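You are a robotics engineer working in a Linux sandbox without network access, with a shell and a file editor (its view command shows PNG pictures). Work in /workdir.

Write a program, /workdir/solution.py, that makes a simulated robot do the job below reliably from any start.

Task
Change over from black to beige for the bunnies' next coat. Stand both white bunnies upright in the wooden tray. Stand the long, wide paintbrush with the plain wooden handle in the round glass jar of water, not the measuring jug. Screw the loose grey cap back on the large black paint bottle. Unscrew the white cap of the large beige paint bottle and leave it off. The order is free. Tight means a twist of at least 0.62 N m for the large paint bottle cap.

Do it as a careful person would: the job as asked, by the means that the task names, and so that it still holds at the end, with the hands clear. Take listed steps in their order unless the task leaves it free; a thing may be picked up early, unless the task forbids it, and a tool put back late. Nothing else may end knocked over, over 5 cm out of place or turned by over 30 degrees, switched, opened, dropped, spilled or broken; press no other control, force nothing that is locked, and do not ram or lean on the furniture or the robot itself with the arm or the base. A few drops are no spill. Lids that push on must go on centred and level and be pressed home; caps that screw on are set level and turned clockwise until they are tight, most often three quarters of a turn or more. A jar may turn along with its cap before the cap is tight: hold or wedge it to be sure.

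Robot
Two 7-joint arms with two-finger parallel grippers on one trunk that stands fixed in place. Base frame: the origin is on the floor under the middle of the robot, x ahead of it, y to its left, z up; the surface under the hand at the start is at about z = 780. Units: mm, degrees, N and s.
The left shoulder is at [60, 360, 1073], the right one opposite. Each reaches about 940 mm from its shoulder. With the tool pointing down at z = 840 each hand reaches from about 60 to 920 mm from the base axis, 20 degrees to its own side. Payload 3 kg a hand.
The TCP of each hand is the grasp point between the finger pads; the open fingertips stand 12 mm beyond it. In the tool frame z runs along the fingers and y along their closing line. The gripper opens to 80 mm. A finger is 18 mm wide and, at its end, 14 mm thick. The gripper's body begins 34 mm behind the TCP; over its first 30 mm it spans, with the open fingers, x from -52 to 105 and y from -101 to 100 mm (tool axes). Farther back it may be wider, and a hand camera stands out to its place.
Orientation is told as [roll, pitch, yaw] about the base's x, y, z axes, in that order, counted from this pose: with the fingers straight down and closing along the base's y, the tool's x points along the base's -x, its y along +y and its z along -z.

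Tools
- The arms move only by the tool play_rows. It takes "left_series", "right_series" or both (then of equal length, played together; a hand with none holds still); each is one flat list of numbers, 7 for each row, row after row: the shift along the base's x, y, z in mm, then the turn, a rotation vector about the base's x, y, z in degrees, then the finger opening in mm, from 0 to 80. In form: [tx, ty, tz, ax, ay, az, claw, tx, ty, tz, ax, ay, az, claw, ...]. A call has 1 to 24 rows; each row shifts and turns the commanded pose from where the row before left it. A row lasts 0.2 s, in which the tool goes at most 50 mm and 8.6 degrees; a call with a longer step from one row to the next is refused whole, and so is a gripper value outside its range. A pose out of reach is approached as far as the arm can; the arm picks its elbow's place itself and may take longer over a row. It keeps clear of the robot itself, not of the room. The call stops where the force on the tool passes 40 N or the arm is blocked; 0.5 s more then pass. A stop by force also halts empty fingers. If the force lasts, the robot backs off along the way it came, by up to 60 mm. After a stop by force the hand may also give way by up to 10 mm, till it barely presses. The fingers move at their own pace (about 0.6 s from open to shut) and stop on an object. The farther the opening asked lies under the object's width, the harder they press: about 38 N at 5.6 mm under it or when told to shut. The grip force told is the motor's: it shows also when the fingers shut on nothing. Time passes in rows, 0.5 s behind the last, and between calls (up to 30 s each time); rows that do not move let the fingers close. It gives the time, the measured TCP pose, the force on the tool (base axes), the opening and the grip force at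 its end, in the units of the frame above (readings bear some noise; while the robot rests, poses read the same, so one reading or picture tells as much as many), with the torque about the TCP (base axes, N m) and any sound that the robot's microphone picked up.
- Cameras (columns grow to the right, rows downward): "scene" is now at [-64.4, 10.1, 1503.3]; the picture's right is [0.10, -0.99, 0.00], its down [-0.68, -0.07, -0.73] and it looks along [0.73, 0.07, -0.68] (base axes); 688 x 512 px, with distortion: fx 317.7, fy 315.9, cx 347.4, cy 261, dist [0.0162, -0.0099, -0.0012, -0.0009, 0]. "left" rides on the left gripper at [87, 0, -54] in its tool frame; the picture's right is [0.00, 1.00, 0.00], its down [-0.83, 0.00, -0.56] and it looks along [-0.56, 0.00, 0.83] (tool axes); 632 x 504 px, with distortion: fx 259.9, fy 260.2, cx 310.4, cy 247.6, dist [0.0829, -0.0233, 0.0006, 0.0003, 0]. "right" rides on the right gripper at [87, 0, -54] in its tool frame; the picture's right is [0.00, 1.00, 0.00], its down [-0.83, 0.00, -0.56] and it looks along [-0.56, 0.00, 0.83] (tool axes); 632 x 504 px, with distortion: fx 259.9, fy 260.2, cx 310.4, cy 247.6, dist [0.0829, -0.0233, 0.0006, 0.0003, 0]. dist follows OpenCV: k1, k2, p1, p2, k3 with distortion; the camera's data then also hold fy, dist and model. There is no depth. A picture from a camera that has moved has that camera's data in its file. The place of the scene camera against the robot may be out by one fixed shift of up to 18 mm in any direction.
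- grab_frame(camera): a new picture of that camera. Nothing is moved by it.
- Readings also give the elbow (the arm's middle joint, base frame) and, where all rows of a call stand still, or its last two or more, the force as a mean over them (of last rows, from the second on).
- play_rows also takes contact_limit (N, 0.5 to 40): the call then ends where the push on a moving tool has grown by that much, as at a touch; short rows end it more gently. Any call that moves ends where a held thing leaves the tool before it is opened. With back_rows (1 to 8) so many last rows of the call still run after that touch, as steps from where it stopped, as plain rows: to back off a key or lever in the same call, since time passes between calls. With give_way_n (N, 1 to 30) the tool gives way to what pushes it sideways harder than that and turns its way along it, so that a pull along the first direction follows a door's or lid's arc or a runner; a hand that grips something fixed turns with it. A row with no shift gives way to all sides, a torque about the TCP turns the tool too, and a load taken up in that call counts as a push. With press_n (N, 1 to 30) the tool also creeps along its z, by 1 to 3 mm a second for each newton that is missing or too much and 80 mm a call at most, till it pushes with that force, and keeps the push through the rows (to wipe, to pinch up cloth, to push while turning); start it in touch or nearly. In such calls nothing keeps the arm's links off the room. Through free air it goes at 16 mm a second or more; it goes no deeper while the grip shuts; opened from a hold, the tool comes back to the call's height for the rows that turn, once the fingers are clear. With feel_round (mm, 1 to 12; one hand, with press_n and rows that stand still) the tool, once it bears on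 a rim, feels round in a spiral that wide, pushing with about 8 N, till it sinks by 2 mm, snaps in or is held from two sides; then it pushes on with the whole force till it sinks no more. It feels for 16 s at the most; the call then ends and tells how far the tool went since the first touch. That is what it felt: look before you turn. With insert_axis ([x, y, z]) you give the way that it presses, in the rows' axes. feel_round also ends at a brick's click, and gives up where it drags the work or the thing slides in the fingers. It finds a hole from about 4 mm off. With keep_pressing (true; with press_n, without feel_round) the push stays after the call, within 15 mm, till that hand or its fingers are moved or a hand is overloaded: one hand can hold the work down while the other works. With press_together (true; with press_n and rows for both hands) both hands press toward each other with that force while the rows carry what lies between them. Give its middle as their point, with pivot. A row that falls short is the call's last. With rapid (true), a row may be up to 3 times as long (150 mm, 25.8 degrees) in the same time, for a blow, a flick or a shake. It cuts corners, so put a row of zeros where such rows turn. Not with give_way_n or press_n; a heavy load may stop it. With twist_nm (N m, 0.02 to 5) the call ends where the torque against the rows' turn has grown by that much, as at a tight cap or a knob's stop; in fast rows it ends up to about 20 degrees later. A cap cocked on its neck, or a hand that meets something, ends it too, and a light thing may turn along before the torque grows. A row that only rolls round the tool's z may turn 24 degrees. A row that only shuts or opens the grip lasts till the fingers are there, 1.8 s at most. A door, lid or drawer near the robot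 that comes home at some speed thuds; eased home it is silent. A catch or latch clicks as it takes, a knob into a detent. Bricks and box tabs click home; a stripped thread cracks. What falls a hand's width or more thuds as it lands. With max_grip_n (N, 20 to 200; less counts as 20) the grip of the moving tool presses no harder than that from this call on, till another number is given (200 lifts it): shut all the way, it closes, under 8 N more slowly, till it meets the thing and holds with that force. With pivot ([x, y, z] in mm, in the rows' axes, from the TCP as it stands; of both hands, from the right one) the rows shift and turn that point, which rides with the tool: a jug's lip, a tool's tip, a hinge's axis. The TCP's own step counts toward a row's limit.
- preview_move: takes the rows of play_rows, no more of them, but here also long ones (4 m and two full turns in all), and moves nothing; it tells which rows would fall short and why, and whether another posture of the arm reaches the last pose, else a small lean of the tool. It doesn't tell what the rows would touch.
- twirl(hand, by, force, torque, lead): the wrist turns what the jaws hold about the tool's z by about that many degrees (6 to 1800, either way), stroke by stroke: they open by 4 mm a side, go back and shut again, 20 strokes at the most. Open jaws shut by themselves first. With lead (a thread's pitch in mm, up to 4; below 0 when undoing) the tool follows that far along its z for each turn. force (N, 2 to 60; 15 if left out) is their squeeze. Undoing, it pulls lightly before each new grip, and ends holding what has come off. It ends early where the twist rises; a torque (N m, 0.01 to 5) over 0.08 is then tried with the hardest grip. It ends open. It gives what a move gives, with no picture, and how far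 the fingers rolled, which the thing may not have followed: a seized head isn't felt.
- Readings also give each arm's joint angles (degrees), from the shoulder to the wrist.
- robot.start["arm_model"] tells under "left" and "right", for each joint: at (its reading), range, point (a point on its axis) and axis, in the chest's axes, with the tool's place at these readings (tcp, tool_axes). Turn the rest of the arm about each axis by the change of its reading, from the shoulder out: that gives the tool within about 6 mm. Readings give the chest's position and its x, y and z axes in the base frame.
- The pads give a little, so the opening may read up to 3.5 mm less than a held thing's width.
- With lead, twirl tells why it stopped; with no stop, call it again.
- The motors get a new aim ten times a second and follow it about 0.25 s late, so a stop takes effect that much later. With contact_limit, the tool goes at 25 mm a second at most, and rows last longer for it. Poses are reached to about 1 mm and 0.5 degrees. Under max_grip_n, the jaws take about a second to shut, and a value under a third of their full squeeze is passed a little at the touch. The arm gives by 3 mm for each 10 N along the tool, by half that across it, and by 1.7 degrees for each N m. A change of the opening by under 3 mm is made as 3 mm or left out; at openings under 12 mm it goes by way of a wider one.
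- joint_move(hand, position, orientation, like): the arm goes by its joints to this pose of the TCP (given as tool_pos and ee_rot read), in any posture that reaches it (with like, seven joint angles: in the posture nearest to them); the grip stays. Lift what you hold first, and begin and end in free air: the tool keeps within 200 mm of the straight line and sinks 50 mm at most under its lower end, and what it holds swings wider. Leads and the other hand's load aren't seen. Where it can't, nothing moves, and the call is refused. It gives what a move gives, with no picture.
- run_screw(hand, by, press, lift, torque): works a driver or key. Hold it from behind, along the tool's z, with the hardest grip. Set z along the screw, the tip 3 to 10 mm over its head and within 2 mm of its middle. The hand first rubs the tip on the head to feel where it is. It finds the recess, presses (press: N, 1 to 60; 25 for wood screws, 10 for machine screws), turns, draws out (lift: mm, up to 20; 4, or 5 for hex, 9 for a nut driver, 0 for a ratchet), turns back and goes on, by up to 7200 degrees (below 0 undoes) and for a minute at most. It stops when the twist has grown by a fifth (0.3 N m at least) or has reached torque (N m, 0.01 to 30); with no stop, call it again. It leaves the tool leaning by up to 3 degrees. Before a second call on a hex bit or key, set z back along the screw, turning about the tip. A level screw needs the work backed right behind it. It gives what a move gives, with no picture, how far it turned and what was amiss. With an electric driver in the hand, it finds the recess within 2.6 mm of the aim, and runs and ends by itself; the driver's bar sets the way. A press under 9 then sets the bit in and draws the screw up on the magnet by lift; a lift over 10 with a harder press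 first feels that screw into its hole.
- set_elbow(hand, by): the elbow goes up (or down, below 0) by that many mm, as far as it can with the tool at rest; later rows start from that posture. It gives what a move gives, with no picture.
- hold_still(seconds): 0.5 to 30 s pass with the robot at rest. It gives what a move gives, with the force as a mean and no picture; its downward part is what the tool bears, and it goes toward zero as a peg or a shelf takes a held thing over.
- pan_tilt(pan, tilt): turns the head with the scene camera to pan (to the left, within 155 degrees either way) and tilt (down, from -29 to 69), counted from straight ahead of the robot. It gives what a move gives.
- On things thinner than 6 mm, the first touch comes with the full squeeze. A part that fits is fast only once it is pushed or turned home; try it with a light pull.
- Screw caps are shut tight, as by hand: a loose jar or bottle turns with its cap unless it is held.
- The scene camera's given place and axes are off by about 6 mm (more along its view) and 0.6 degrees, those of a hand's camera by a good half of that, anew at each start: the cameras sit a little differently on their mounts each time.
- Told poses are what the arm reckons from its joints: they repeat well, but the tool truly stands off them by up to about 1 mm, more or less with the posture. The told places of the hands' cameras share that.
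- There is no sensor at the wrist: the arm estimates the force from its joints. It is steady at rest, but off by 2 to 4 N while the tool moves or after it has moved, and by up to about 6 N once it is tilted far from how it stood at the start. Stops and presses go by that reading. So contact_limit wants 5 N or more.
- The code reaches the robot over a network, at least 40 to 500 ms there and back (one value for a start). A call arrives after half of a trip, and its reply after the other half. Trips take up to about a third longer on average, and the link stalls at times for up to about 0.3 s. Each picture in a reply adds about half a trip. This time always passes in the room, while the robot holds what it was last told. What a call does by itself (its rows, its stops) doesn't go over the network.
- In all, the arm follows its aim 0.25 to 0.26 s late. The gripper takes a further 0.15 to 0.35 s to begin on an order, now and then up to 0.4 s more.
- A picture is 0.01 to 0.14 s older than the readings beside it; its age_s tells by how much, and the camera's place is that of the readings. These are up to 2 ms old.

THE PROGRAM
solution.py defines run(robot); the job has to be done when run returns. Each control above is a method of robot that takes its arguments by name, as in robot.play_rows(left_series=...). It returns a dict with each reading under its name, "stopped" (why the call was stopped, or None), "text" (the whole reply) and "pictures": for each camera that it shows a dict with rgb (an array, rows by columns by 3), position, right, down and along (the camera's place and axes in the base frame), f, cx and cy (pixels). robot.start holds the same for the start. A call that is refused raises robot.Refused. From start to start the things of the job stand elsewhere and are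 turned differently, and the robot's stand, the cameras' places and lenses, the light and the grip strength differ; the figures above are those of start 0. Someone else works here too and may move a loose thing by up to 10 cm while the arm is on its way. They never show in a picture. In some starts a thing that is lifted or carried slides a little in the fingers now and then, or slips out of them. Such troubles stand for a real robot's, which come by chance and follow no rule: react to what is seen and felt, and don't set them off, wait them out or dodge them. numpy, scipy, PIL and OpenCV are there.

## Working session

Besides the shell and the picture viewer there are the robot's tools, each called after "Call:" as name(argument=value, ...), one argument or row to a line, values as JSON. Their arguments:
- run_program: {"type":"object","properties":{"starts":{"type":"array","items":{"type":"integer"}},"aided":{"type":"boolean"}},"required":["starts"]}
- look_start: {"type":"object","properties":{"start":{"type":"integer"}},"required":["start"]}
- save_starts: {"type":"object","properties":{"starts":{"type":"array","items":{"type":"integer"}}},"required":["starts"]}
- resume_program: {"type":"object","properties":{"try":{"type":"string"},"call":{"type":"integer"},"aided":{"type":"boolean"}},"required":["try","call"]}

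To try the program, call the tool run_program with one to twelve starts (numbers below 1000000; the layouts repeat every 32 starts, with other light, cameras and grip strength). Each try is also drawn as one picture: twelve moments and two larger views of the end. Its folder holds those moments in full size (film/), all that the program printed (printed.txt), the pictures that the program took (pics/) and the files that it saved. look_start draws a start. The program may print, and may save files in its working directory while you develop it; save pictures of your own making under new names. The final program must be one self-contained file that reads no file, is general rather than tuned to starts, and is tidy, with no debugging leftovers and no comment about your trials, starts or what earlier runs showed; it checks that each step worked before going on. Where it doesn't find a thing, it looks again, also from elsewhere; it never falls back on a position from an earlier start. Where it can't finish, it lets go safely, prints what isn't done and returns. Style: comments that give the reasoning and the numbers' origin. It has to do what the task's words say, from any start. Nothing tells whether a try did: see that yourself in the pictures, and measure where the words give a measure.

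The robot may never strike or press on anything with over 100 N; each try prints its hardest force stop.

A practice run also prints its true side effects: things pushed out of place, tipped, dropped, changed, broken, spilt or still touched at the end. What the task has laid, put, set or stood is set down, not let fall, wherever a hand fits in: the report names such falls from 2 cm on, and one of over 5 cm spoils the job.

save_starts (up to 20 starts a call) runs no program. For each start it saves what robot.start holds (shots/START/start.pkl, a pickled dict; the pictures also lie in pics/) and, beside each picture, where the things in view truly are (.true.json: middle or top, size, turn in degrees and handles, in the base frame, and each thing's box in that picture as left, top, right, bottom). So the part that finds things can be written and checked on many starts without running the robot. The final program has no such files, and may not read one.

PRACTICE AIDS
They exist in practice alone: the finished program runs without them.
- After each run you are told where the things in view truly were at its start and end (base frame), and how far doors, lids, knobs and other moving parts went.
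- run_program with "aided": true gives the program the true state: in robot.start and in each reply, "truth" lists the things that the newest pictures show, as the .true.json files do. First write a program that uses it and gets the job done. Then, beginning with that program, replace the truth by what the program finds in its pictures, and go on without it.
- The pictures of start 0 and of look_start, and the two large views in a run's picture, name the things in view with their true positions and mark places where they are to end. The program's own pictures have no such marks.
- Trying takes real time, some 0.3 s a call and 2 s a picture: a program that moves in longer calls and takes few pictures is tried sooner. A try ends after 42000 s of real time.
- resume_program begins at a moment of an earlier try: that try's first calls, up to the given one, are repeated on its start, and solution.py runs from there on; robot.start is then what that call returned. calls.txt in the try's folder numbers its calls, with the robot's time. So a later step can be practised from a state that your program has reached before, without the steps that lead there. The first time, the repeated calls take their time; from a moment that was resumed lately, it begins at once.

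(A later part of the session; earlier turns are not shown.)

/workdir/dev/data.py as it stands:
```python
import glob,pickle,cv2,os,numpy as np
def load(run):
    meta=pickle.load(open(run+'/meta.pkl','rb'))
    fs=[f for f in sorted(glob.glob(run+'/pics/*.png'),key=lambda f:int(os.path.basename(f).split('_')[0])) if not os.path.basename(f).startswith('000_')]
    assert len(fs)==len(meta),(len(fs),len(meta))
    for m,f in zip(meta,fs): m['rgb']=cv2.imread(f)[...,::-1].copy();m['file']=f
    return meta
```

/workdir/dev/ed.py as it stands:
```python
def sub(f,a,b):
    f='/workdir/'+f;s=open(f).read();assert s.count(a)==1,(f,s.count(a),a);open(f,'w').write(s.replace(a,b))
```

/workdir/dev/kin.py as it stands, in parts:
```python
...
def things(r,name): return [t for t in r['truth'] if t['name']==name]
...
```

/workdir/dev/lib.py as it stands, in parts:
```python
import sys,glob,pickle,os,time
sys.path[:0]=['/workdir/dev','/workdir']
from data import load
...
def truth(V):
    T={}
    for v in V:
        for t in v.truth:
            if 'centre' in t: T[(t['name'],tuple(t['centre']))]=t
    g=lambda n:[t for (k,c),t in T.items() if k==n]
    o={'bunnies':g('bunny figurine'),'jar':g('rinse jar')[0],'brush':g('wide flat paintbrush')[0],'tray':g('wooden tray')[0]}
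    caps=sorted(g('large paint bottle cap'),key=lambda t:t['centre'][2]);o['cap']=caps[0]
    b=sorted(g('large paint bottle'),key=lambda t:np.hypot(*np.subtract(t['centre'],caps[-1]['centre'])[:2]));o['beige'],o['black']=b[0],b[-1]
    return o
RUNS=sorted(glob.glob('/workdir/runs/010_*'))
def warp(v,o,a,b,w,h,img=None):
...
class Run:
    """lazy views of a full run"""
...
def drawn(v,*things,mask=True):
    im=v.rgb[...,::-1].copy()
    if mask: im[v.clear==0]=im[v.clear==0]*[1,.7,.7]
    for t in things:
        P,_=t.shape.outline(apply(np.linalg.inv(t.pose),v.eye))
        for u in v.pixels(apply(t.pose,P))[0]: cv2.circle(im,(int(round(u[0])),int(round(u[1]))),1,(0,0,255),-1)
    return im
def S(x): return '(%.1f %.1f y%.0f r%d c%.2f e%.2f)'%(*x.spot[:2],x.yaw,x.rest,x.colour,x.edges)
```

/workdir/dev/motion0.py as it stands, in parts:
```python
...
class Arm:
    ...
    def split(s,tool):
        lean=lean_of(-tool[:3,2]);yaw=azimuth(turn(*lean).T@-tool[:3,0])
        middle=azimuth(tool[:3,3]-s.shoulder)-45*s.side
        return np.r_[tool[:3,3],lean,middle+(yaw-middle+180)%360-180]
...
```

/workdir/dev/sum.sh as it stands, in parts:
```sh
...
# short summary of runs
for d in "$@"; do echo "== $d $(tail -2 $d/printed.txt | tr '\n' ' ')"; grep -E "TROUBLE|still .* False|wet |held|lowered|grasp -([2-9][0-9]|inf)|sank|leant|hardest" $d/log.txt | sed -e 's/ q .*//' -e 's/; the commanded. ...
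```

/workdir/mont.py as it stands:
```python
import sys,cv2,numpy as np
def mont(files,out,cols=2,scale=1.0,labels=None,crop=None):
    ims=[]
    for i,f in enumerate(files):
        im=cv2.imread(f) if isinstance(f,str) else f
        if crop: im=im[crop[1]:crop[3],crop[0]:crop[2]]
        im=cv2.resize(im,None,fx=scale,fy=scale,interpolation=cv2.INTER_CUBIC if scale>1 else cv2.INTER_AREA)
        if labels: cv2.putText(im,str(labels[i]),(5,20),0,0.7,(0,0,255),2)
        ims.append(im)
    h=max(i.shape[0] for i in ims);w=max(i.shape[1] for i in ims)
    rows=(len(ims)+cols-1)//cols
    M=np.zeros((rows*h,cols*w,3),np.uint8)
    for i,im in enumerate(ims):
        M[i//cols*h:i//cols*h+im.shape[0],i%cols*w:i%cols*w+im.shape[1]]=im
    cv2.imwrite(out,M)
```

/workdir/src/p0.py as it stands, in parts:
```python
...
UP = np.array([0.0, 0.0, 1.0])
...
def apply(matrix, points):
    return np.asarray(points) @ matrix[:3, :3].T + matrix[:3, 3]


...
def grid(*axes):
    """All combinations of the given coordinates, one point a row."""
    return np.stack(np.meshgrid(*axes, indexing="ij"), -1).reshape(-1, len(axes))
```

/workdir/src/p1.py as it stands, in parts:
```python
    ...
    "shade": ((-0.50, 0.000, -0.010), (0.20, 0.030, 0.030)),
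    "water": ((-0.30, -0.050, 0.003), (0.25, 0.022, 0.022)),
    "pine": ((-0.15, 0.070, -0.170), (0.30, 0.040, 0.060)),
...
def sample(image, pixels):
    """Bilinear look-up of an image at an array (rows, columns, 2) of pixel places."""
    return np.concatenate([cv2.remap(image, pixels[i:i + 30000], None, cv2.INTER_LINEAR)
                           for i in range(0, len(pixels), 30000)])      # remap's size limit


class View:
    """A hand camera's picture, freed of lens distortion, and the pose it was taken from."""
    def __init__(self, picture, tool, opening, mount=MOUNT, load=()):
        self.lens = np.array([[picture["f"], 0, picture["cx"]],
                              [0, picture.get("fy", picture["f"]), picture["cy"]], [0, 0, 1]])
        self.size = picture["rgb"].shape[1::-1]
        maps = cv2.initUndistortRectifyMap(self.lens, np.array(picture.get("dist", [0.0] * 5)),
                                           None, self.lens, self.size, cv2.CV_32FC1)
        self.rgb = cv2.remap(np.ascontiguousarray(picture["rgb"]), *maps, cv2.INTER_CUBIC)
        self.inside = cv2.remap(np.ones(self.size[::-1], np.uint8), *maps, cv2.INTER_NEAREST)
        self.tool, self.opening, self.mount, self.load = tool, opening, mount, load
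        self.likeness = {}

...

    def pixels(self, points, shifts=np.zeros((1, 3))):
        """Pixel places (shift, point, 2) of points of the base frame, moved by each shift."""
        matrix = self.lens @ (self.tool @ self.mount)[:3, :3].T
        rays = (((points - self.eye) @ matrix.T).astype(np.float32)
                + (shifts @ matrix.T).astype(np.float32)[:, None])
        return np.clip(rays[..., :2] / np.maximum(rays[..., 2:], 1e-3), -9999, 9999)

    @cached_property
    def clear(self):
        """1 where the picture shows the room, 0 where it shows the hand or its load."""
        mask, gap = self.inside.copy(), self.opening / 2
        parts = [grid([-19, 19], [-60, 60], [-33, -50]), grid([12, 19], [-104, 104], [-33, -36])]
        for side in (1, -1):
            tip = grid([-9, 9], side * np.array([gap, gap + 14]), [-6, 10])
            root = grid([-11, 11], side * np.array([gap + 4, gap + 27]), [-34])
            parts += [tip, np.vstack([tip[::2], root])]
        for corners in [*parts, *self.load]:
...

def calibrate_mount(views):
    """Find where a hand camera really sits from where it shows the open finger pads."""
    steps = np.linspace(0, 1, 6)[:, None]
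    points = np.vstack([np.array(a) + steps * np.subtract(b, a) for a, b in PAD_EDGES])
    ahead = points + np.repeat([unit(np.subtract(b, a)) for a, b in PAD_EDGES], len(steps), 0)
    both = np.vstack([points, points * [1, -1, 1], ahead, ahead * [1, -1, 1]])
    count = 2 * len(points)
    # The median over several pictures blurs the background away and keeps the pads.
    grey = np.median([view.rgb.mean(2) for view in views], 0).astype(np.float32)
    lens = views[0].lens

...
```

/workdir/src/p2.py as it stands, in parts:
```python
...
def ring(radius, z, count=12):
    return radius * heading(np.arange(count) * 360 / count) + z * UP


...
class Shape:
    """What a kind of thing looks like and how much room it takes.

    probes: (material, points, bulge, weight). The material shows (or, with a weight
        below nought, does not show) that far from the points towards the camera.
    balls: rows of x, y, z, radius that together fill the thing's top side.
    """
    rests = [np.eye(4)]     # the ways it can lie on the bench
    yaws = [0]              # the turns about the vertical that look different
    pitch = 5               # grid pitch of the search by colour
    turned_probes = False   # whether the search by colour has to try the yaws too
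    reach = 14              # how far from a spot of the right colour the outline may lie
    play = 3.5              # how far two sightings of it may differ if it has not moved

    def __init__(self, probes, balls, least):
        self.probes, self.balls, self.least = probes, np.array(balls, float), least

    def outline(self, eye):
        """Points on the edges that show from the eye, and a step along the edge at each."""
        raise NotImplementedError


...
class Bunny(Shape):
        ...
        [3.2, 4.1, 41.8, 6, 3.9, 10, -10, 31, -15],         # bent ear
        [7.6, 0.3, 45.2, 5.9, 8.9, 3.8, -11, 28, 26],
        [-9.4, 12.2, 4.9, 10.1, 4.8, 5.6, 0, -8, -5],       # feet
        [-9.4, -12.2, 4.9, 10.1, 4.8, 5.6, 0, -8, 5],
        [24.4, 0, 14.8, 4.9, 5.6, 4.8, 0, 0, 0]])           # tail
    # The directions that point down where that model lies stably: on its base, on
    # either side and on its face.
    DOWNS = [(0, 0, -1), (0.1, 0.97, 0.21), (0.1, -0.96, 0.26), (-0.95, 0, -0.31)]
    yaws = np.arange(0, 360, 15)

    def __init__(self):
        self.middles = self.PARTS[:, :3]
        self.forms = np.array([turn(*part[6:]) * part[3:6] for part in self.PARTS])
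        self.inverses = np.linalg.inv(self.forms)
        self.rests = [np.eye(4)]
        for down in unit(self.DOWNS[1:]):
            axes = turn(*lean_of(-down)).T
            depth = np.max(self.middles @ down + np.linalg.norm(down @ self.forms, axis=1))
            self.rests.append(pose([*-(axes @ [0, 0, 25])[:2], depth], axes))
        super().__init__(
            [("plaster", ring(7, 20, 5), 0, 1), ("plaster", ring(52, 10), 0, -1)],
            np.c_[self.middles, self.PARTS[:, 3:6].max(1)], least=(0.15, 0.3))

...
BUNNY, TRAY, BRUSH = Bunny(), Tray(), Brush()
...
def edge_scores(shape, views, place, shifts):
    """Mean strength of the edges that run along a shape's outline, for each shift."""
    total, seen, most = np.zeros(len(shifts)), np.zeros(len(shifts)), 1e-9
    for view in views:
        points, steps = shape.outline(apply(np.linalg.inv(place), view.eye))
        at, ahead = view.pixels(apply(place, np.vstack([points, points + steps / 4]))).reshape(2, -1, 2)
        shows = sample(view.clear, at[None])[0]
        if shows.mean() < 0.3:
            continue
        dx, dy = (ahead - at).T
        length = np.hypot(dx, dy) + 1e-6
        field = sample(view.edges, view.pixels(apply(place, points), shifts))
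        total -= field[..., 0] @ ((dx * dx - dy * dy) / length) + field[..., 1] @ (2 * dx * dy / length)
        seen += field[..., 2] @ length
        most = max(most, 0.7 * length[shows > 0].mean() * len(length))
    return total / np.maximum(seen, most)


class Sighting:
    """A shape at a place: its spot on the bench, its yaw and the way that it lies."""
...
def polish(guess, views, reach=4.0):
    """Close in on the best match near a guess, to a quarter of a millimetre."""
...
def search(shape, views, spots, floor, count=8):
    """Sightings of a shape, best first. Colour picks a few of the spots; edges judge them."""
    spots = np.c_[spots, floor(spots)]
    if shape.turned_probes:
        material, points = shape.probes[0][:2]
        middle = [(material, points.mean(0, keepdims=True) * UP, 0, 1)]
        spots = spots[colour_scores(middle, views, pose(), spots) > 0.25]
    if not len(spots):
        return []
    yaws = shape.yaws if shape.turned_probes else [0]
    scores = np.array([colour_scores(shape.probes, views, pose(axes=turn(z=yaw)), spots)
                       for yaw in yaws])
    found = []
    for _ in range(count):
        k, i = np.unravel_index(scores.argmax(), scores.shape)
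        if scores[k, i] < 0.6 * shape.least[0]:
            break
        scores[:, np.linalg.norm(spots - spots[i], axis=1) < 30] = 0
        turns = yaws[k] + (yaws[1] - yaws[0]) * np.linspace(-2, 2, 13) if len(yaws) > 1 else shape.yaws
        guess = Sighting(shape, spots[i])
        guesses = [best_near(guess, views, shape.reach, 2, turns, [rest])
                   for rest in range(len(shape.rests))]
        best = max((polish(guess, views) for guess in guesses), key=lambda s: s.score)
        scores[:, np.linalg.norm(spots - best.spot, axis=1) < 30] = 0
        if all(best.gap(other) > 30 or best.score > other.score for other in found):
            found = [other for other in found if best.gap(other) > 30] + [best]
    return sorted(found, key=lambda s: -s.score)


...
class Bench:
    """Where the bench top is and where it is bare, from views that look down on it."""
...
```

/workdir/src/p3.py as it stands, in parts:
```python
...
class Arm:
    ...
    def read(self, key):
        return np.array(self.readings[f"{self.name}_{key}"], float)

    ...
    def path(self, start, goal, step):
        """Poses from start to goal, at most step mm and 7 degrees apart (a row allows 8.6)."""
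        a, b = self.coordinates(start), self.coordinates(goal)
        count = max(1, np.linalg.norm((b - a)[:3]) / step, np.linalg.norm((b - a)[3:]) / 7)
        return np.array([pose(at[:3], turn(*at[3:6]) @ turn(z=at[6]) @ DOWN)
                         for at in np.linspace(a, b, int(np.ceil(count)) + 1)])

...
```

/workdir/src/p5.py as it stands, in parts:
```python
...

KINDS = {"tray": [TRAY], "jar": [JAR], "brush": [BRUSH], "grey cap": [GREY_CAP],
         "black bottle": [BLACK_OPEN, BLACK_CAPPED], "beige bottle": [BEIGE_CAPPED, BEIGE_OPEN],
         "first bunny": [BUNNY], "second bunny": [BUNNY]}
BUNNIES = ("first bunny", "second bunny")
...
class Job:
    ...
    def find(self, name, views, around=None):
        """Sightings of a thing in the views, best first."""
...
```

View /tmp/a.png

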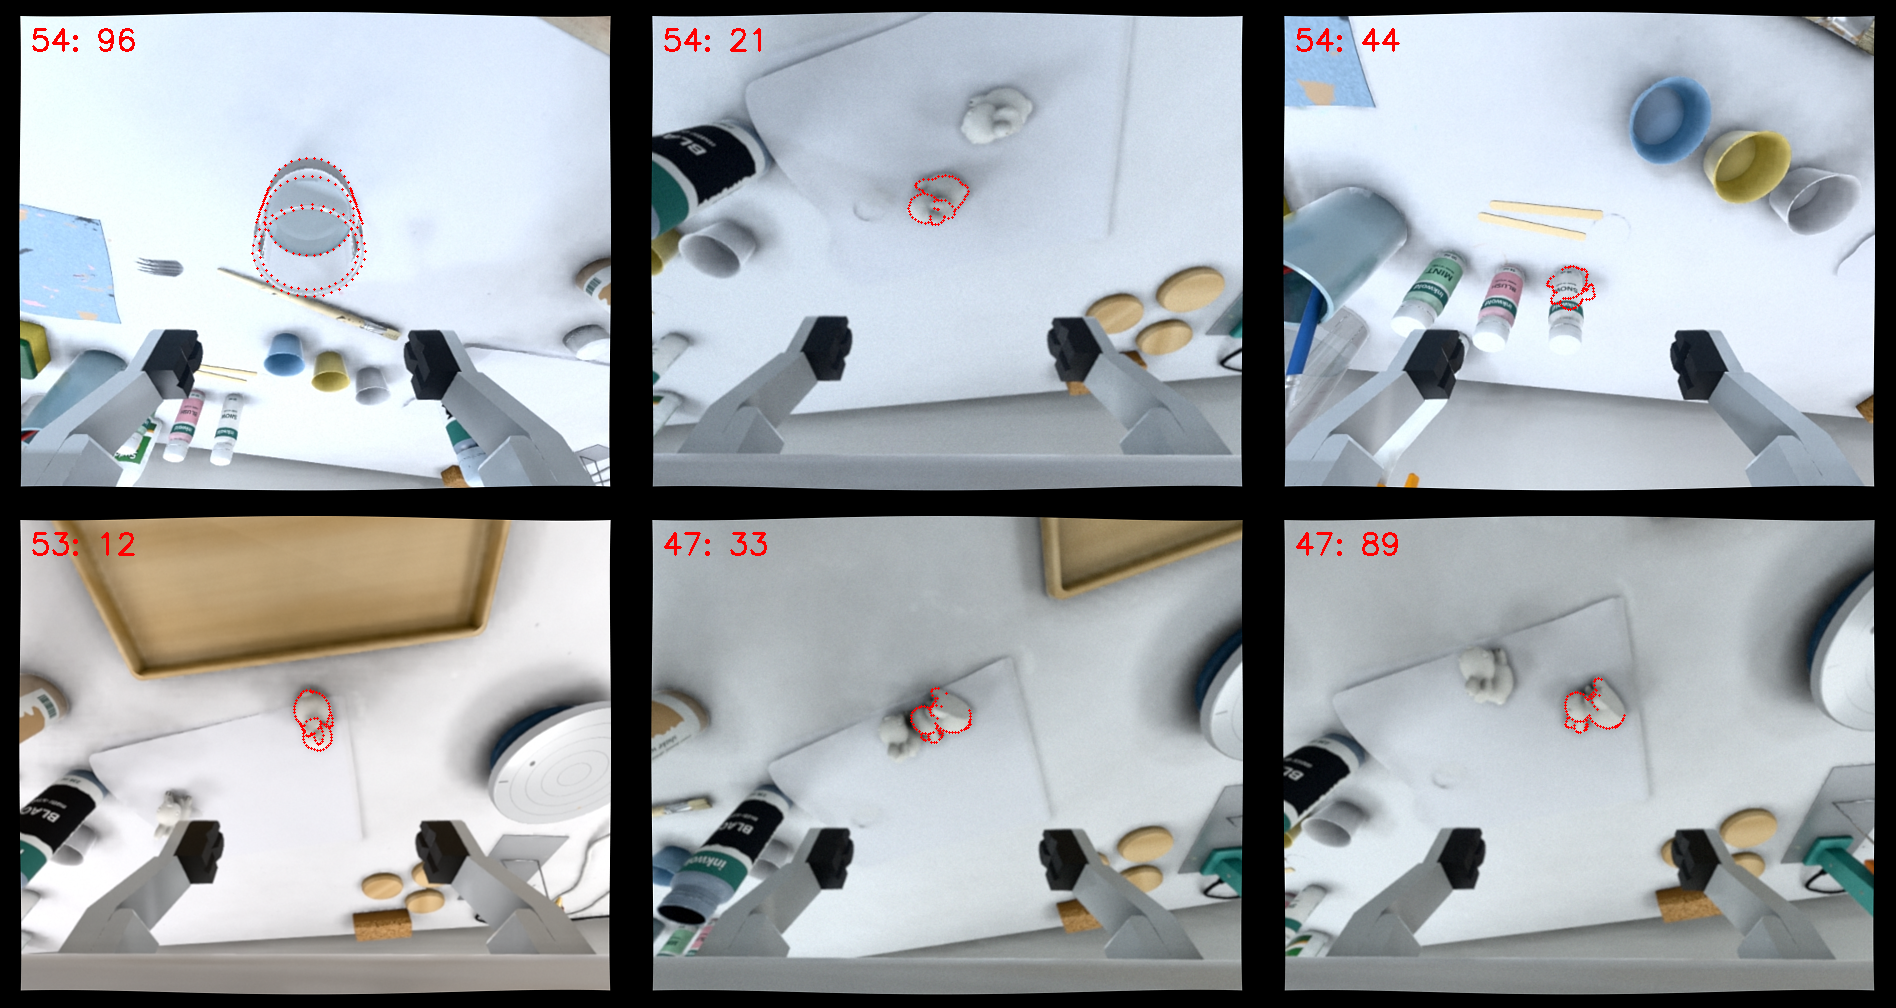

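```bash
cd /workdir && cat > /tmp/e.py <<'E'
import sys;sys.path.insert(0,'/workdir/dev')
from ed import sub
sub('src/p2.py','''    yaws = np.arange(0, 360, 15)
''','''    yaws, reach = np.arange(0, 360, 15), 26
''')
sub('src/p2.py','''            [("plaster", ring(7, 20, 5), 0, 1), ("plaster", ring(52, 10), 0, -1)],
''','''            [("plaster", ring(7, 20, 5), 0, 1), ("plaster", ring(52, 10), 0, -1),
             ("teal", grid([0], [0], range(40, 80, 5)), 18, -2)],     # the band on a white bottle
''')
sub('src/p1.py','"water": ((-0.30, -0.050, 0.003), (0.25, 0.022, 0.022))','"water": ((-0.30, -0.050, 0.015), (0.25, 0.022, 0.035))')
E
python /tmp/e.py; cat > dev/evb.py <<'E'
"""re-run recorded finds of a kind; print best true and best false scores"""
from lib import *
import re
from multiprocessing import Pool
cv2.setNumThreads(1)
kind=sys.argv[1];TN={'bunny':'bunny figurine','jar':'rinse jar','brush':'wide flat paintbrush','grey cap':'large paint bottle cap','black bottle':'large paint bottle','beige bottle':'large paint bottle'}[kind]
def one(d):
    R=Run(d);log=open(d+'/log.txt').read();n0=int(re.search(r'v0\+(\d)',log)[1]);out=[]
    J=Job.__new__(Job);J.things={};V=R[0:n0];J.bench=Bench(V);J.things['tray']=J.find('tray',V)[0];seen=set()
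    for a,k,x,y in re.findall(r'find (?:\w+ )?%s v(\d+)\+(\d) \w+\((\S+) (\S+)'%kind,log):
        a,k=int(a),int(k)
        if k==1 or a in seen: continue
        seen.add(a);V=R[a:a+k];t0=time.process_time()
        f=J.find('first bunny' if kind=='bunny' else kind,V,None if k>3 else np.array([float(x)+6,float(y)-7,780]));dt=time.process_time()-t0
        T={tuple(t['centre']):t for v in V for t in v.truth if t['name']==TN and 'centre' in t}
        tr=[];fa=[]
        for s in f:
            c=apply(s.pose,[0,0,29.5 if kind=='bunny' else 0]);e=min([(np.linalg.norm((c-t['centre'])[:2]),t['tilt']) for t in T.values()] or [(999,0)])
            (tr if e[0]<30 else fa).append('%.2f/%.2f'%(s.colour,s.edges)+(' e%.0f'%e[0]*int(e[0]>3)+' REST'*int(kind=='bunny' and (e[1]>20)!=(s.rest>0)) if e[0]<30 else ''))
        out.append('%s v%d+%d T %s | F %s'%(d[-11:],a,k,', '.join(tr),', '.join(fa[:2]))+(' %.0fs'%dt if dt>8 else ''))
    return out
with Pool(2) as p:
    for o in p.imap(one,[d for g in sys.argv[2:] for d in sorted(glob.glob('/workdir/runs/'+g))]): print('\n'.join(o),flush=True)
E
cd dev && time OMP_NUM_THREADS=1 OPENBLAS_NUM_THREADS=1 python evb.py bunny '019*' '020*' > /tmp/b.txt; grep '+3' /tmp/b.txt | sed 's/^.*start//' ; grep -v '+3' /tmp/b.txt| sed 's/^.*start//'
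```

```text
26 v9+3 T 0.55/0.56, 0.54/0.48 e3 | F 
26 v12+3 T 0.66/0.58, 0.61/0.58 | F 
32 v9+3 T 0.59/0.56, 0.53/0.46 | F 0.19/0.21
32 v12+3 T 0.71/0.77, 0.59/0.55 | F 
32 v53+3 T 0.60/0.74, 0.39/0.81 | F 0.22/0.15, 0.15/0.17
32 v56+3 T 0.55/0.74, 0.47/0.82 | F 0.22/0.20, 0.15/0.12
5 v9+3 T 0.59/0.56, 0.50/0.42 e15 | F 0.21/0.27
5 v12+3 T 0.72/0.74 | F 
5 v25+3 T 0.77/0.74 | F 
5 v28+3 T 0.64/0.50, 0.58/0.53 | F 0.26/0.32, 0.23/0.27
5 v38+3 T 0.77/0.59 | F 0.03/0.24
5 v70+3 T 0.52/0.99, 0.44/0.82 | F 0.30/0.18
5 v73+3 T 0.54/0.89, 0.49/0.91 | F 0.24/0.25, 0.19/0.21
8 v9+3 T 0.60/0.56, 0.51/0.46 | F 
8 v12+3 T 0.51/0.49, 0.56/0.35 e4 | F 0.11/0.20
38 v11+3 T  | F 0.20/0.24, 0.14/0.24
38 v14+3 T 0.43/0.52, 0.52/0.29 e12 REST | F 
38 v17+3 T 0.60/0.76, 0.44/0.53 | F 
38 v20+3 T 0.47/0.53, 0.54/0.31 e11 REST | F 
38 v23+3 T 0.60/0.76, 0.48/0.53 | F 
38 v26+3 T  | F 0.14/0.25, 0.01/0.28
38 v29+3 T  | F 0.14/0.16, 0.12/0.15
38 v43+3 T 0.46/0.51, 0.56/0.30 e11 REST | F 
38 v46+3 T 0.60/0.74, 0.45/0.50 | F 
38 v106+3 T 0.44/0.76, 0.38/0.77 | F 0.22/0.18
38 v109+3 T 0.54/0.74, 0.48/0.76 | F 0.23/0.16, 0.20/0.12
39 v11+3 T 0.54/0.52, 0.65/0.29 e11 REST | F 0.13/0.28
39 v14+3 T 0.70/0.87, 0.60/0.64 | F 
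39 v48+3 T 0.58/0.89, 0.54/0.85 | F 0.23/0.20
39 v51+3 T 0.58/0.89, 0.48/0.88 | F 0.21/0.20
40 v11+3 T 0.62/0.59, 0.58/0.43 | F 0.21/0.14
40 v14+3 T 0.63/0.63, 0.55/0.60 | F 0.23/0.09
40 v48+3 T 0.63/0.77, 0.47/0.84 | F 
40 v51+3 T 0.63/0.90, 0.42/0.96 | F 0.14/0.18
47 v11+3 T 0.67/0.48, 0.66/0.48 | F 0.17/0.26
47 v14+3 T 0.70/0.49, 0.65/0.52 | F 
47 v29+3 T 0.68/0.52, 0.57/0.45 | F 
47 v32+3 T 0.64/0.55, 0.59/0.31 | F 
47 v46+3 T 0.67/0.53, 0.55/0.48 | F 
47 v49+3 T 0.64/0.56, 0.57/0.34 | F 0.17/0.25
47 v63+3 T  | F 0.22/0.26, 0.12/0.28
47 v66+3 T 0.66/0.52, 0.56/0.45 | F -0.08/0.39
47 v81+3 T 0.67/0.49, 0.54/0.47 | F 
47 v84+3 T 0.62/0.54, 0.62/0.42 | F 
47 v88+3 T 0.74/0.57, 0.67/0.60 | F 
47 v92+3 T 0.68/0.58, 0.72/0.52 | F 
49 v11+3 T 0.65/0.47, 0.63/0.33 | F 0.15/0.21, 0.11/0.22
49 v14+3 T  | F 0.37/0.16, 0.14/0.27
49 v17+3 T 0.67/0.50, 0.55/0.54 | F 
49 v51+3 T 0.75/0.89, 0.47/0.74 | F 0.17/0.23, 0.21/0.16
49 v54+3 T 0.45/0.82, 0.25/0.60 | F 0.21/0.21
53 v11+3 T 0.66/0.34 e8 | F 0.22/0.31, 0.23/0.23
53 v14+3 T 0.74/0.50 | F 0.08/0.22
53 v18+3 T 0.68/0.32 e8 | F 0.23/0.28, 0.20/0.31
53 v51+3 T 0.70/0.74, 0.60/0.84 | F 0.10/0.29
53 v54+3 T 0.53/0.89, 0.42/0.78 | F 0.23/0.16
54 v11+3 T 0.38/0.48, 0.43/0.28 e12 REST | F 
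54 v14+3 T  | F 0.08/0.19
54 v17+3 T  | F 0.18/0.26, 0.07/0.26
54 v20+3 T 0.61/0.67, 0.52/0.34 e4 | F 
54 v23+3 T  | F 0.23/0.15, 0.03/0.22
54 v37+3 T 0.42/0.50, 0.51/0.30 e10 REST | F 
54 v40+3 T 0.57/0.61, 0.47/0.44 | F 
54 v43+3 T  | F 0.33/0.16, 0.10/0.27
54 v46+3 T 0.57/0.66, 0.45/0.45 | F 
54 v49+3 T 0.45/0.49, 0.49/0.30 e11 REST | F 
54 v52+3 T  | F 0.30/0.16, 0.14/0.10
54 v69+3 T 0.47/0.48, 0.59/0.21 e18 REST | F 
54 v72+3 T 0.61/0.64, 0.39/0.49 | F 
54 v123+3 T 0.58/0.75, 0.54/0.73 | F 0.09/0.23, 0.11/0.16
54 v126+3 T 0.55/0.79, 0.59/0.74 | F 0.25/0.11
58 v11+3 T 0.69/0.60, 0.62/0.55 | F -0.09/0.32
58 v14+3 T 0.64/0.57 e4, 0.54/0.58 | F 
58 v48+3 T 0.73/0.76, 0.51/0.92 | F 0.22/0.19, 0.20/0.19
58 v51+3 T 0.60/0.88, 0.57/0.86 | F 0.24/0.17, 0.23/0.15
26 v0+6 T 0.63/0.34 e6, 0.60/0.37 | F 0.49/0.18, 0.31/0.32
26 v44+6 T 0.65/1.10, 0.61/0.91 | F 0.38/0.36, 0.31/0.30
26 v65+6 T 0.61/0.90, 0.58/0.83 | F 0.14/0.59, 0.33/0.23
26 v86+6 T 0.56/0.94, 0.59/0.85 | F 0.22/0.56, 0.39/0.28
32 v0+6 T 0.70/0.44, 0.60/0.37 | F 0.29/0.32, 0.16/0.45
5 v0+6 T 0.69/0.54, 0.59/0.53 | F 0.40/0.23, 0.29/0.29
5 v16+6 T 0.63/0.65, 0.70/0.53 | F 0.52/0.33, 0.43/0.29
8 v0+6 T 0.64/0.42, 0.56/0.44 | F 0.35/0.36, 0.46/0.14
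8 v44+6 T 0.72/0.82, 0.58/0.85 | F 0.45/0.49, 0.29/0.26
8 v62+6 T 0.61/0.92, 0.50/0.85 | F 0.23/0.53, 0.23/0.33
8 v83+6 T 0.67/0.84, 0.58/0.86 | F 0.29/0.43, 0.47/0.23
8 v104+6 T 0.67/0.83, 0.56/0.86 | F 0.56/0.58, 0.24/0.30
38 v0+8 T 0.44/0.36, 0.54/0.21 e15 REST | F 0.38/0.52, 0.35/0.40
38 v32+8 T 0.44/0.37, 0.56/0.21 e13 REST | F 0.33/0.17, 0.14/0.31 9s
38 v87+8 T 0.46/0.75, 0.44/0.72 | F -0.01/0.53, 0.24/0.27
39 v0+8 T 0.56/0.42, 0.49/0.32 | F -0.13/0.78, 0.30/0.32 9s
40 v0+8 T 0.60/0.44, 0.58/0.45 | F 0.28/0.53, 0.37/0.41
47 v0+8 T 0.67/0.30, 0.64/0.31 | F 0.50/0.41, 0.56/0.33
47 v18+8 T 0.56/0.36, 0.64/0.22 e11 | F 0.30/0.23, 0.35/0.18 8s
47 v35+8 T 0.55/0.42, 0.64/0.31 | F 0.53/0.22, 0.35/0.31
47 v52+8 T 0.54/0.37, 0.63/0.28 | F 0.48/0.47, 0.56/0.34
47 v70+8 T 0.59/0.36, 0.64/0.22 e5 | F 0.26/0.21, 0.17/0.29 9s
49 v0+8 T 0.69/0.29 e3, 0.58/0.26 e17 REST | F 0.34/0.53, 0.47/0.33 8s
53 v0+8 T 0.75/0.22 e9 REST, 0.55/0.28 e13 | F -0.13/1.16, -0.16/0.87 8s
54 v0+8 T 0.34/0.42 e5, 0.36/0.20 e12 REST | F 0.44/0.18, 0.17/0.24 10s
54 v26+8 T 0.29/0.42 e5, 0.29/0.25 e9 | F 0.18/0.46, 0.18/0.24 10s
54 v58+8 T 0.49/0.43, 0.23/0.30 e6 REST | F 0.32/0.22, 0.26/0.20
54 v104+8 T 0.45/0.76, 0.50/0.67 | F 0.39/0.29, 0.24/0.39
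58 v0+8 T 0.59/0.40 e4, 0.54/0.34 | F 0.31/0.33, 0.10/0.48 8s
real	3m42.198s
user	6m47.743s
sys	0m1.565s
```

```bash
cd /workdir && cat > dev/t.py <<'E'
from lib import *
ims=[]
for n,i,t in ((53,11,Sighting(BUNNY,[567,294,780],188)),(38,20,Sighting(BUNNY,[691,177,780],95)),(39,11,Sighting(BUNNY,[712,242,780],131)),(54,37,Sighting(BUNNY,[691,277,780],95))):
    R=Run('020_start%d'%n);V=R[i:i+3];p=polish(t,V,2);print(n,S(p),[S(polish(t,[v],3)) for v in V])
    J=Job.__new__(Job);J.things={};J.bench=Bench(R[0:8]);f=J.find('first bunny',V,t.spot);print([S(x) for x in f]);f=min(f,key=t.gap)
    row=[]
    for s in(t,f):
      for v in V:
        u=np.clip(v.pixels(t.spot[None]+25*UP)[0,0],0,[631,503]).astype(int);im=cv2.copyMakeBorder(drawn(v,s),75,75,75,75,0);row.append(cv2.resize(im[u[1]:u[1]+150,u[0]:u[0]+150],None,fx=2,fy=2))
    ims.append(np.hstack(row))
cv2.imwrite('/tmp/a.png',np.vstack(ims))
E
cd dev && python t.py
```

```text
53 (567.2 294.0 y190 r0 c0.61 e0.36) ['(568.0 294.5 y190 r0 c0.57 e0.43)', '(567.0 295.0 y193 r0 c0.65 e0.34)', '(567.0 293.5 y196 r0 c0.56 e0.46)']
['(559.5 292.5 y191 r0 c0.66 e0.34)', '(516.0 375.0 y285 r3 c0.24 e0.31)']
38 (690.2 176.8 y94 r0 c0.47 e0.53) ['(690.2 177.0 y94 r0 c0.63 e0.57)', '(690.0 176.8 y98 r0 c0.40 e0.49)', '(690.5 176.8 y94 r0 c0.39 e0.59)']
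['(690.2 176.8 y94 r0 c0.47 e0.53)', '(754.8 124.8 y84 r2 c0.54 e0.31)', '(552.0 324.2 y275 r3 c0.17 e0.12)']
39 (712.0 241.5 y127 r0 c0.48 e0.45) ['(712.0 241.0 y127 r0 c0.52 e0.39)', '(712.2 241.0 y125 r0 c0.44 e0.45)', '(712.2 242.5 y134 r0 c0.53 e0.58)']
['(612.5 323.0 y276 r0 c0.54 e0.52)', '(708.2 254.0 y71 r2 c0.65 e0.29)']
54 (690.8 276.2 y96 r0 c0.42 e0.50) ['(690.2 276.5 y96 r0 c0.57 e0.49)', '(691.0 276.2 y96 r0 c0.39 e0.52)', '(691.0 276.2 y96 r0 c0.34 e0.50)']
['(690.8 276.2 y96 r0 c0.42 e0.50)', '(755.2 224.0 y75 r2 c0.52 e0.29)']
```

View /tmp/a.png

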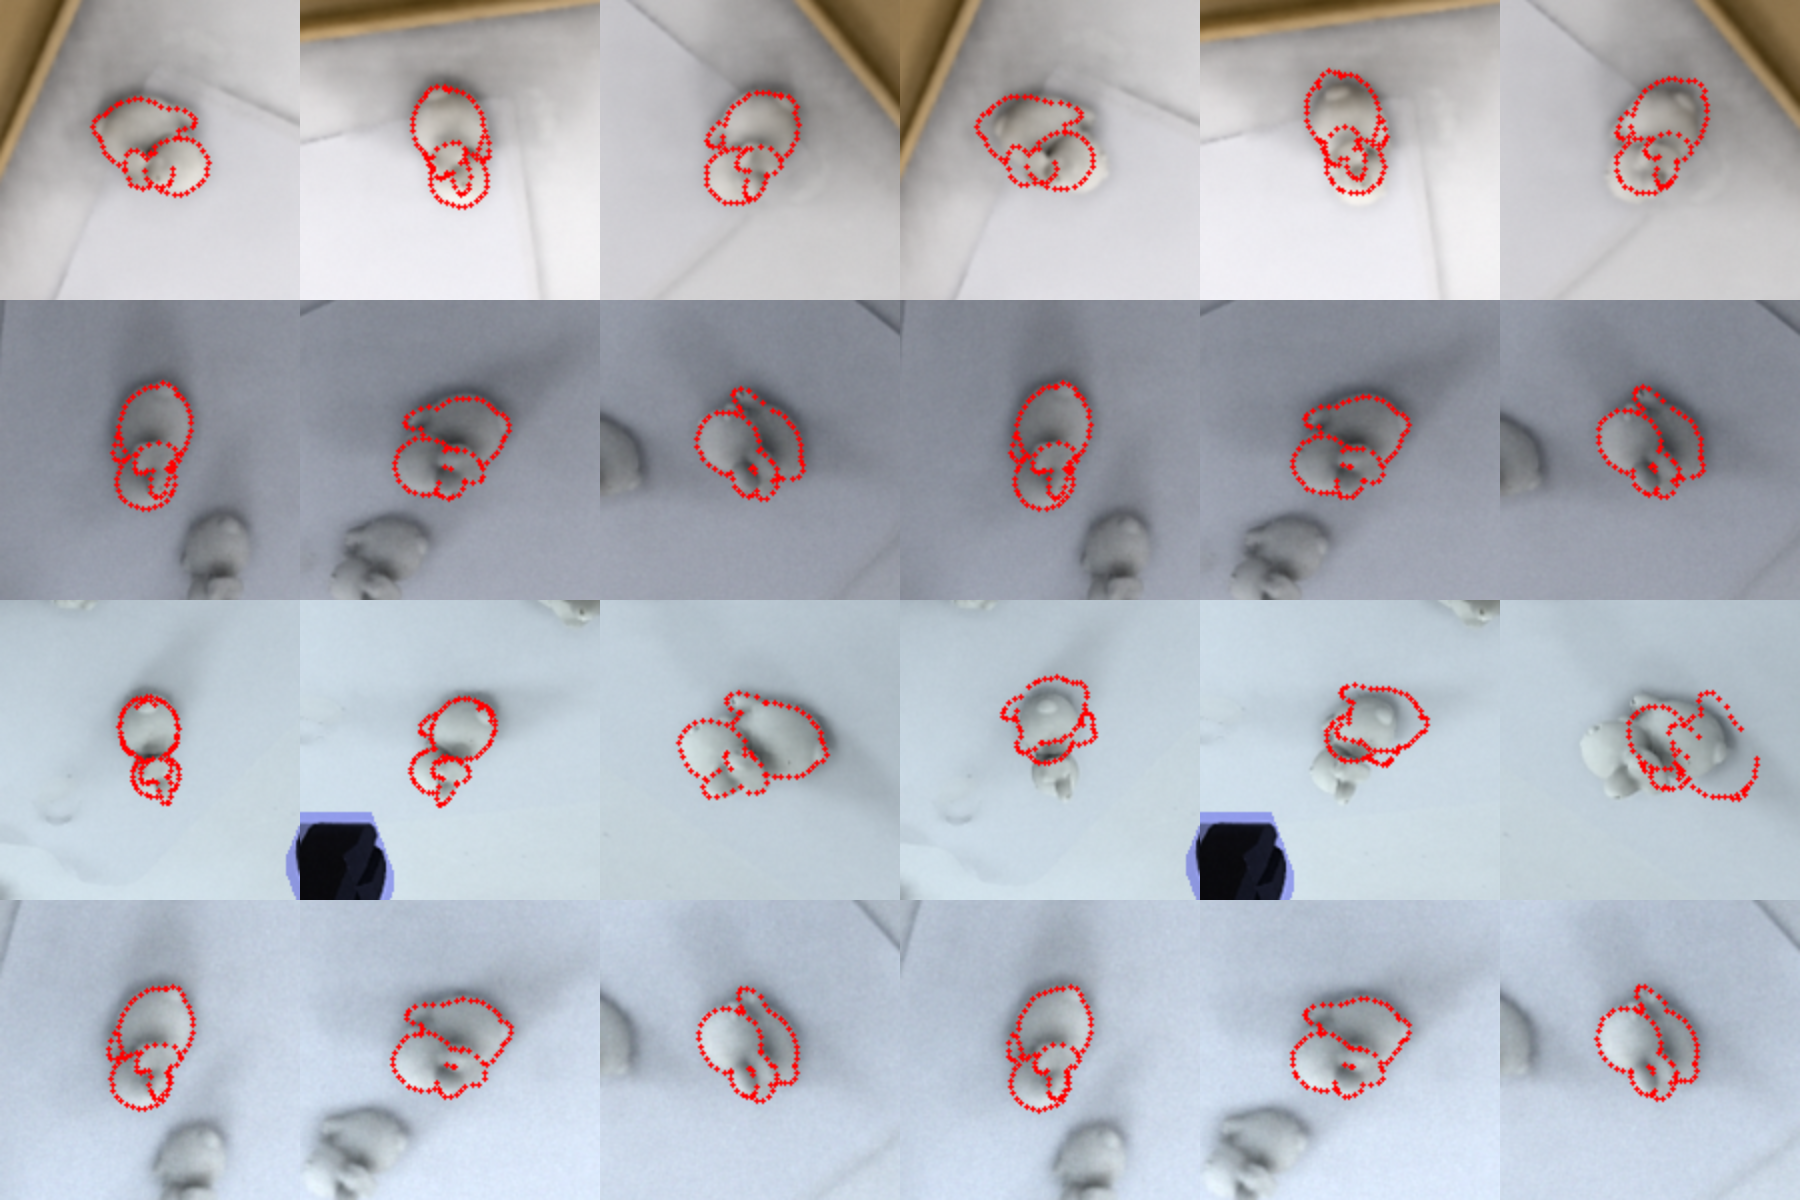

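```bash
cd /workdir && cat > dev/t.py <<'E'
from lib import *
from multiprocessing import Pool
cv2.setNumThreads(1)
def edges(self,k,sig):
    logs=np.log(self.rgb + np.float32(40))
    yellow=logs@np.float32([.5,.5,-1])
    image=np.dstack([cv2.GaussianBlur(logs,(0,0),0.9),k*cv2.GaussianBlur(yellow,(0,0),sig)])
    dx, dy = (cv2.Sobel(image, -1, *order) for order in ((1, 0), (0, 1)))
    cos, sin = (dx * dx - dy * dy).sum(2), (2 * dx * dy).sum(2)
    strength = np.sqrt(np.hypot(cos, sin)) + 1e-6
    grain = np.median(strength[self.clear > 0])
    weight = self.clear / strength / (cv2.GaussianBlur(strength, (0, 0), 3) + 2.5 * grain)
    return np.dstack([cos * weight, sin * weight, self.clear]).astype(np.float32)
def one(c):
    n,i,kk,t=c;R=Run(n);V=R[i:i+kk];out=[]
    for k,sig in((0,1),(5,1.5),(10,1.5),(10,2.0),(20,2.0)):
        for v in V: v.__dict__['edges']=edges(v,k,sig)
        p=polish(t,V,3)
        st=np.arange(-20,21,2.);sh=grid(st,st,[0]);b=0
        for yaw,r in product(range(0,360,15),range(4)):
            e=edge_scores(BUNNY,V,Sighting(BUNNY,p.spot,yaw,r).pose,sh)
            if r==t.rest and abs((yaw-p.yaw+180)%360-180)<30: e=e[np.linalg.norm(sh,axis=1)>5]
            b=max(b,e.max())
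        out.append('%.2f/%.2f'%(p.edges,b))
    return n,i,out
B=lambda *a:Sighting(BUNNY,[a[0],a[1],780],*a[2:])
C=[('020_start53',11,3,B(567,294,188)),('020_start53',0,8,B(567,294,188)),('020_start38',20,3,B(750,118,96)),('020_start39',11,3,B(712,242,131)),('020_start54',37,3,B(750,218,95)),('020_start54',0,8,B(750,218,95)),('020_start47',32,3,B(642,144,35,2)),('020_start47',32,3,B(642,102,2)),('020_start49',0,8,B(774,-61,-48)),('020_start49',11,3,B(774,-61,-48)),('020_start58',14,3,B(707,236,53))]
with Pool(2) as p:
    for o in p.imap(one,C): print(*o)
R=Run('020_start53');v=R[12];y=cv2.GaussianBlur(np.log(v.rgb+np.float32(40))@np.float32([.5,.5,-1]),(0,0),1.5)
w=Run('020_start54')[38];z=cv2.GaussianBlur(np.log(w.rgb+np.float32(40))@np.float32([.5,.5,-1]),(0,0),1.5)
u=Run('020_start49')[2];q=cv2.GaussianBlur(np.log(u.rgb+np.float32(40))@np.float32([.5,.5,-1]),(0,0),1.5)
cv2.imwrite('/tmp/a.png',np.hstack([np.clip(128+(a-np.median(a))*2000,0,255) for a in(y,z,q)]))
E
cd dev && time OMP_NUM_THREADS=1 OPENBLAS_NUM_THREADS=1 python t.py
```

```text
020_start53 11 ['0.36/0.31', '0.54/0.37', '0.64/0.40', '0.61/0.42', '0.70/0.41']
020_start53 0 ['0.27/0.26', '0.40/0.32', '0.52/0.38', '0.48/0.39', '0.58/0.43']
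020_start38 20 ['0.44/0.28', '0.59/0.30', '0.66/0.31', '0.66/0.34', '0.70/0.35']
020_start39 11 ['0.45/0.34', '0.61/0.40', '0.71/0.41', '0.68/0.44', '0.75/0.46']
020_start54 37 ['0.37/0.30', '0.53/0.32', '0.62/0.30', '0.61/0.33', '0.67/0.34']
020_start54 0 ['0.28/0.24', '0.33/0.24', '0.39/0.24', '0.37/0.25', '0.40/0.24']
020_start47 32 ['0.55/0.31', '0.61/0.30', '0.64/0.30', '0.65/0.31', '0.66/0.32']
020_start47 32 ['0.31/0.26', '0.47/0.26', '0.54/0.27', '0.53/0.29', '0.56/0.30']
020_start49 0 ['0.25/0.26', '0.38/0.27', '0.50/0.29', '0.47/0.29', '0.56/0.37']
020_start49 11 ['0.33/0.29', '0.51/0.28', '0.62/0.32', '0.60/0.33', '0.67/0.38']
020_start58 14 ['0.55/0.39', '0.69/0.43', '0.78/0.44', '0.76/0.45', '0.83/0.47'][ WARN:0@16.611] global loadsave.cpp:1063 imwrite_ Unsupported depth image for selected encoder is fallbacked to CV_8U.

real	0m16.756s
user	0m32.189s
sys	0m0.562s
```

View /tmp/a.png

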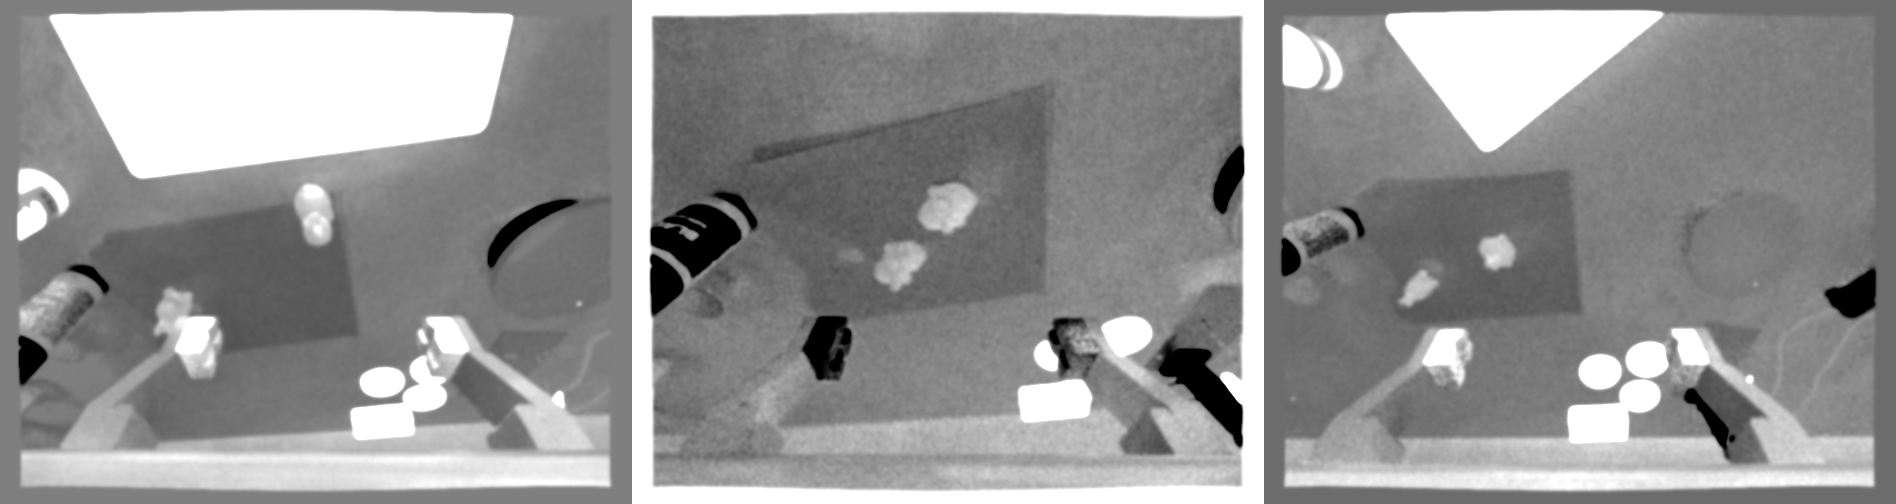

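```bash
cd /workdir && cat > /tmp/e.py <<'E'
import sys;sys.path.insert(0,'/workdir/dev')
from ed import sub
s=open('/workdir/src/p1.py').read()
a=s.index('    @cached_property\n    def edges');b=s.index('\n\ndef calibrate_mount')
s=s[:a]+'''    def edges(self, hue):
        """Edge strength times (cos, sin) of twice the edge normal's angle, and self.clear.

        Twice the angle makes light-to-dark and dark-to-light alike. Strength is
        taken against the surroundings, so that the faint rim of a white thing
        counts nearly as much as print on a label. Steps from yellow to blue, which
        shadows do not make, count hue times over.
        """
        if hue not in self.maps:
            logs = np.log(self.rgb + np.float32(40))
            image = np.dstack([cv2.GaussianBlur(logs, (0, 0), 0.9),
                               cv2.GaussianBlur(logs @ np.float32([0.5, 0.5, -1]) * hue, (0, 0), 1.5)])
            dx, dy = (cv2.Sobel(image, -1, *order) for order in ((1, 0), (0, 1)))
            cos, sin = (dx * dx - dy * dy).sum(2), (2 * dx * dy).sum(2)
            strength = np.sqrt(np.hypot(cos, sin)) + 1e-6
            grain = np.median(strength[self.clear > 0])
            weight = self.clear / strength / (cv2.GaussianBlur(strength, (0, 0), 3) + 2.5 * grain)
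            self.maps[hue] = np.dstack([cos * weight, sin * weight, self.clear])
        return self.maps[hue]
'''+s[b:]
s=s.replace('self.likeness','self.maps');open('/workdir/src/p1.py','w').write(s)
sub('src/p2.py','sample(view.edges, ','sample(view.edges(shape.hue), ')
sub('src/p2.py','''    play = 3.5 ''','''    hue = 0                 # see View.edges
    play = 3.5 ''')
sub('src/p2.py','''    yaws, reach = np.arange(0, 360, 15), 26
''','''    yaws, reach = np.arange(0, 360, 15), 20
    hue = 10        # plaster is as light as the bench, but a little yellower
''')
sub('src/p2.py','for guess in guesses), key=lambda s: s.score)','for guess in guesses), key=lambda s: s.edges)')
E
python /tmp/e.py; cd dev && time OMP_NUM_THREADS=1 OPENBLAS_NUM_THREADS=1 python evb.py bunny '019_start5' '019_start32' '020*' > /tmp/b.txt; python - <<'E'
import re
for nm,sel in(('close',lambda l:'+3' in l),('survey',lambda l:'+3' not in l)):
    T=[];F=[]
    for l in open('/tmp/b.txt'):
        if sel(l):
            t,f=l.split('|');T+=[(float(b),float(a)) for a,b in re.findall(r'(-?\d\.\d\d)/(\d\.\d\d)',t)];F+=[(float(b),float(a)) for a,b in re.findall(r'(-?\d\.\d\d)/(\d\.\d\d)',f)]
            if ' e' in t or 'REST' in t or (nm=='survey' and 'v0+' in l): print(l.strip())
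    print(nm,'true lowest (e,c)',sorted(T)[:6],sorted(T,key=lambda x:x[1])[:4],'\n false highest',sorted(F)[::-1][:10])
E
```

```text
/019_start5 v9+3 T 0.59/0.75, 0.46/0.36 e12 | F 0.26/0.28, -0.13/0.41
close true lowest (e,c) [(0.36, 0.46), (0.54, 0.59), (0.54, 0.59), (0.57, 0.67), (0.58, 0.23), (0.6, 0.62)] [(0.58, 0.23), (0.79, 0.27), (0.62, 0.32), (0.66, 0.33)] 
 false highest [(0.46, -0.12), (0.41, -0.07), (0.41, -0.13), (0.37, -0.1), (0.34, 0.12), (0.34, -0.1), (0.33, -0.07), (0.32, 0.2), (0.32, 0.16), (0.32, 0.1)]
/019_start5 v0+6 T 0.68/0.72, 0.59/0.61 | F 0.13/0.48, 0.21/0.37
019_start32 v0+6 T 0.70/0.64, 0.59/0.64 | F 0.26/0.36, 0.17/0.42
020_start38 v0+8 T 0.45/0.50, 0.36/0.46 | F 0.38/0.45, 0.37/0.27
020_start39 v0+8 T 0.56/0.62, 0.48/0.55 | F -0.12/0.85, 0.23/0.32
020_start40 v0+8 T 0.60/0.61, 0.57/0.62 | F 0.18/0.40, 0.34/0.23
020_start47 v0+8 T 0.64/0.52, 0.66/0.49 | F 0.51/0.41, 0.45/0.38
020_start49 v0+8 T 0.67/0.53, 0.54/0.50 | F 0.30/0.48, 0.02/0.49
020_start53 v0+8 T 0.56/0.52, 0.48/0.42 e3 | F -0.24/1.26, -0.15/0.99
020_start54 v0+8 T 0.37/0.51, 0.22/0.39 | F -0.16/0.71, 0.16/0.31
020_start58 v0+8 T 0.59/0.57, 0.55/0.56 | F 0.12/0.41, 0.16/0.34
survey true lowest (e,c) [(0.36, 0.65), (0.39, 0.22), (0.39, 0.23), (0.39, 0.62), (0.4, 0.23), (0.42, 0.48)] [(0.39, 0.22), (0.4, 0.23), (0.39, 0.23), (0.48, 0.33)] 
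 false highest [(1.26, -0.24), (0.99, -0.15), (0.85, -0.12), (0.71, -0.16), (0.59, -0.17), (0.52, 0.05), (0.49, 0.02), (0.48, 0.3), (0.48, 0.13), (0.46, 0.22)]
real	2m21.578s
user	4m20.639s
sys	0m1.090s
```

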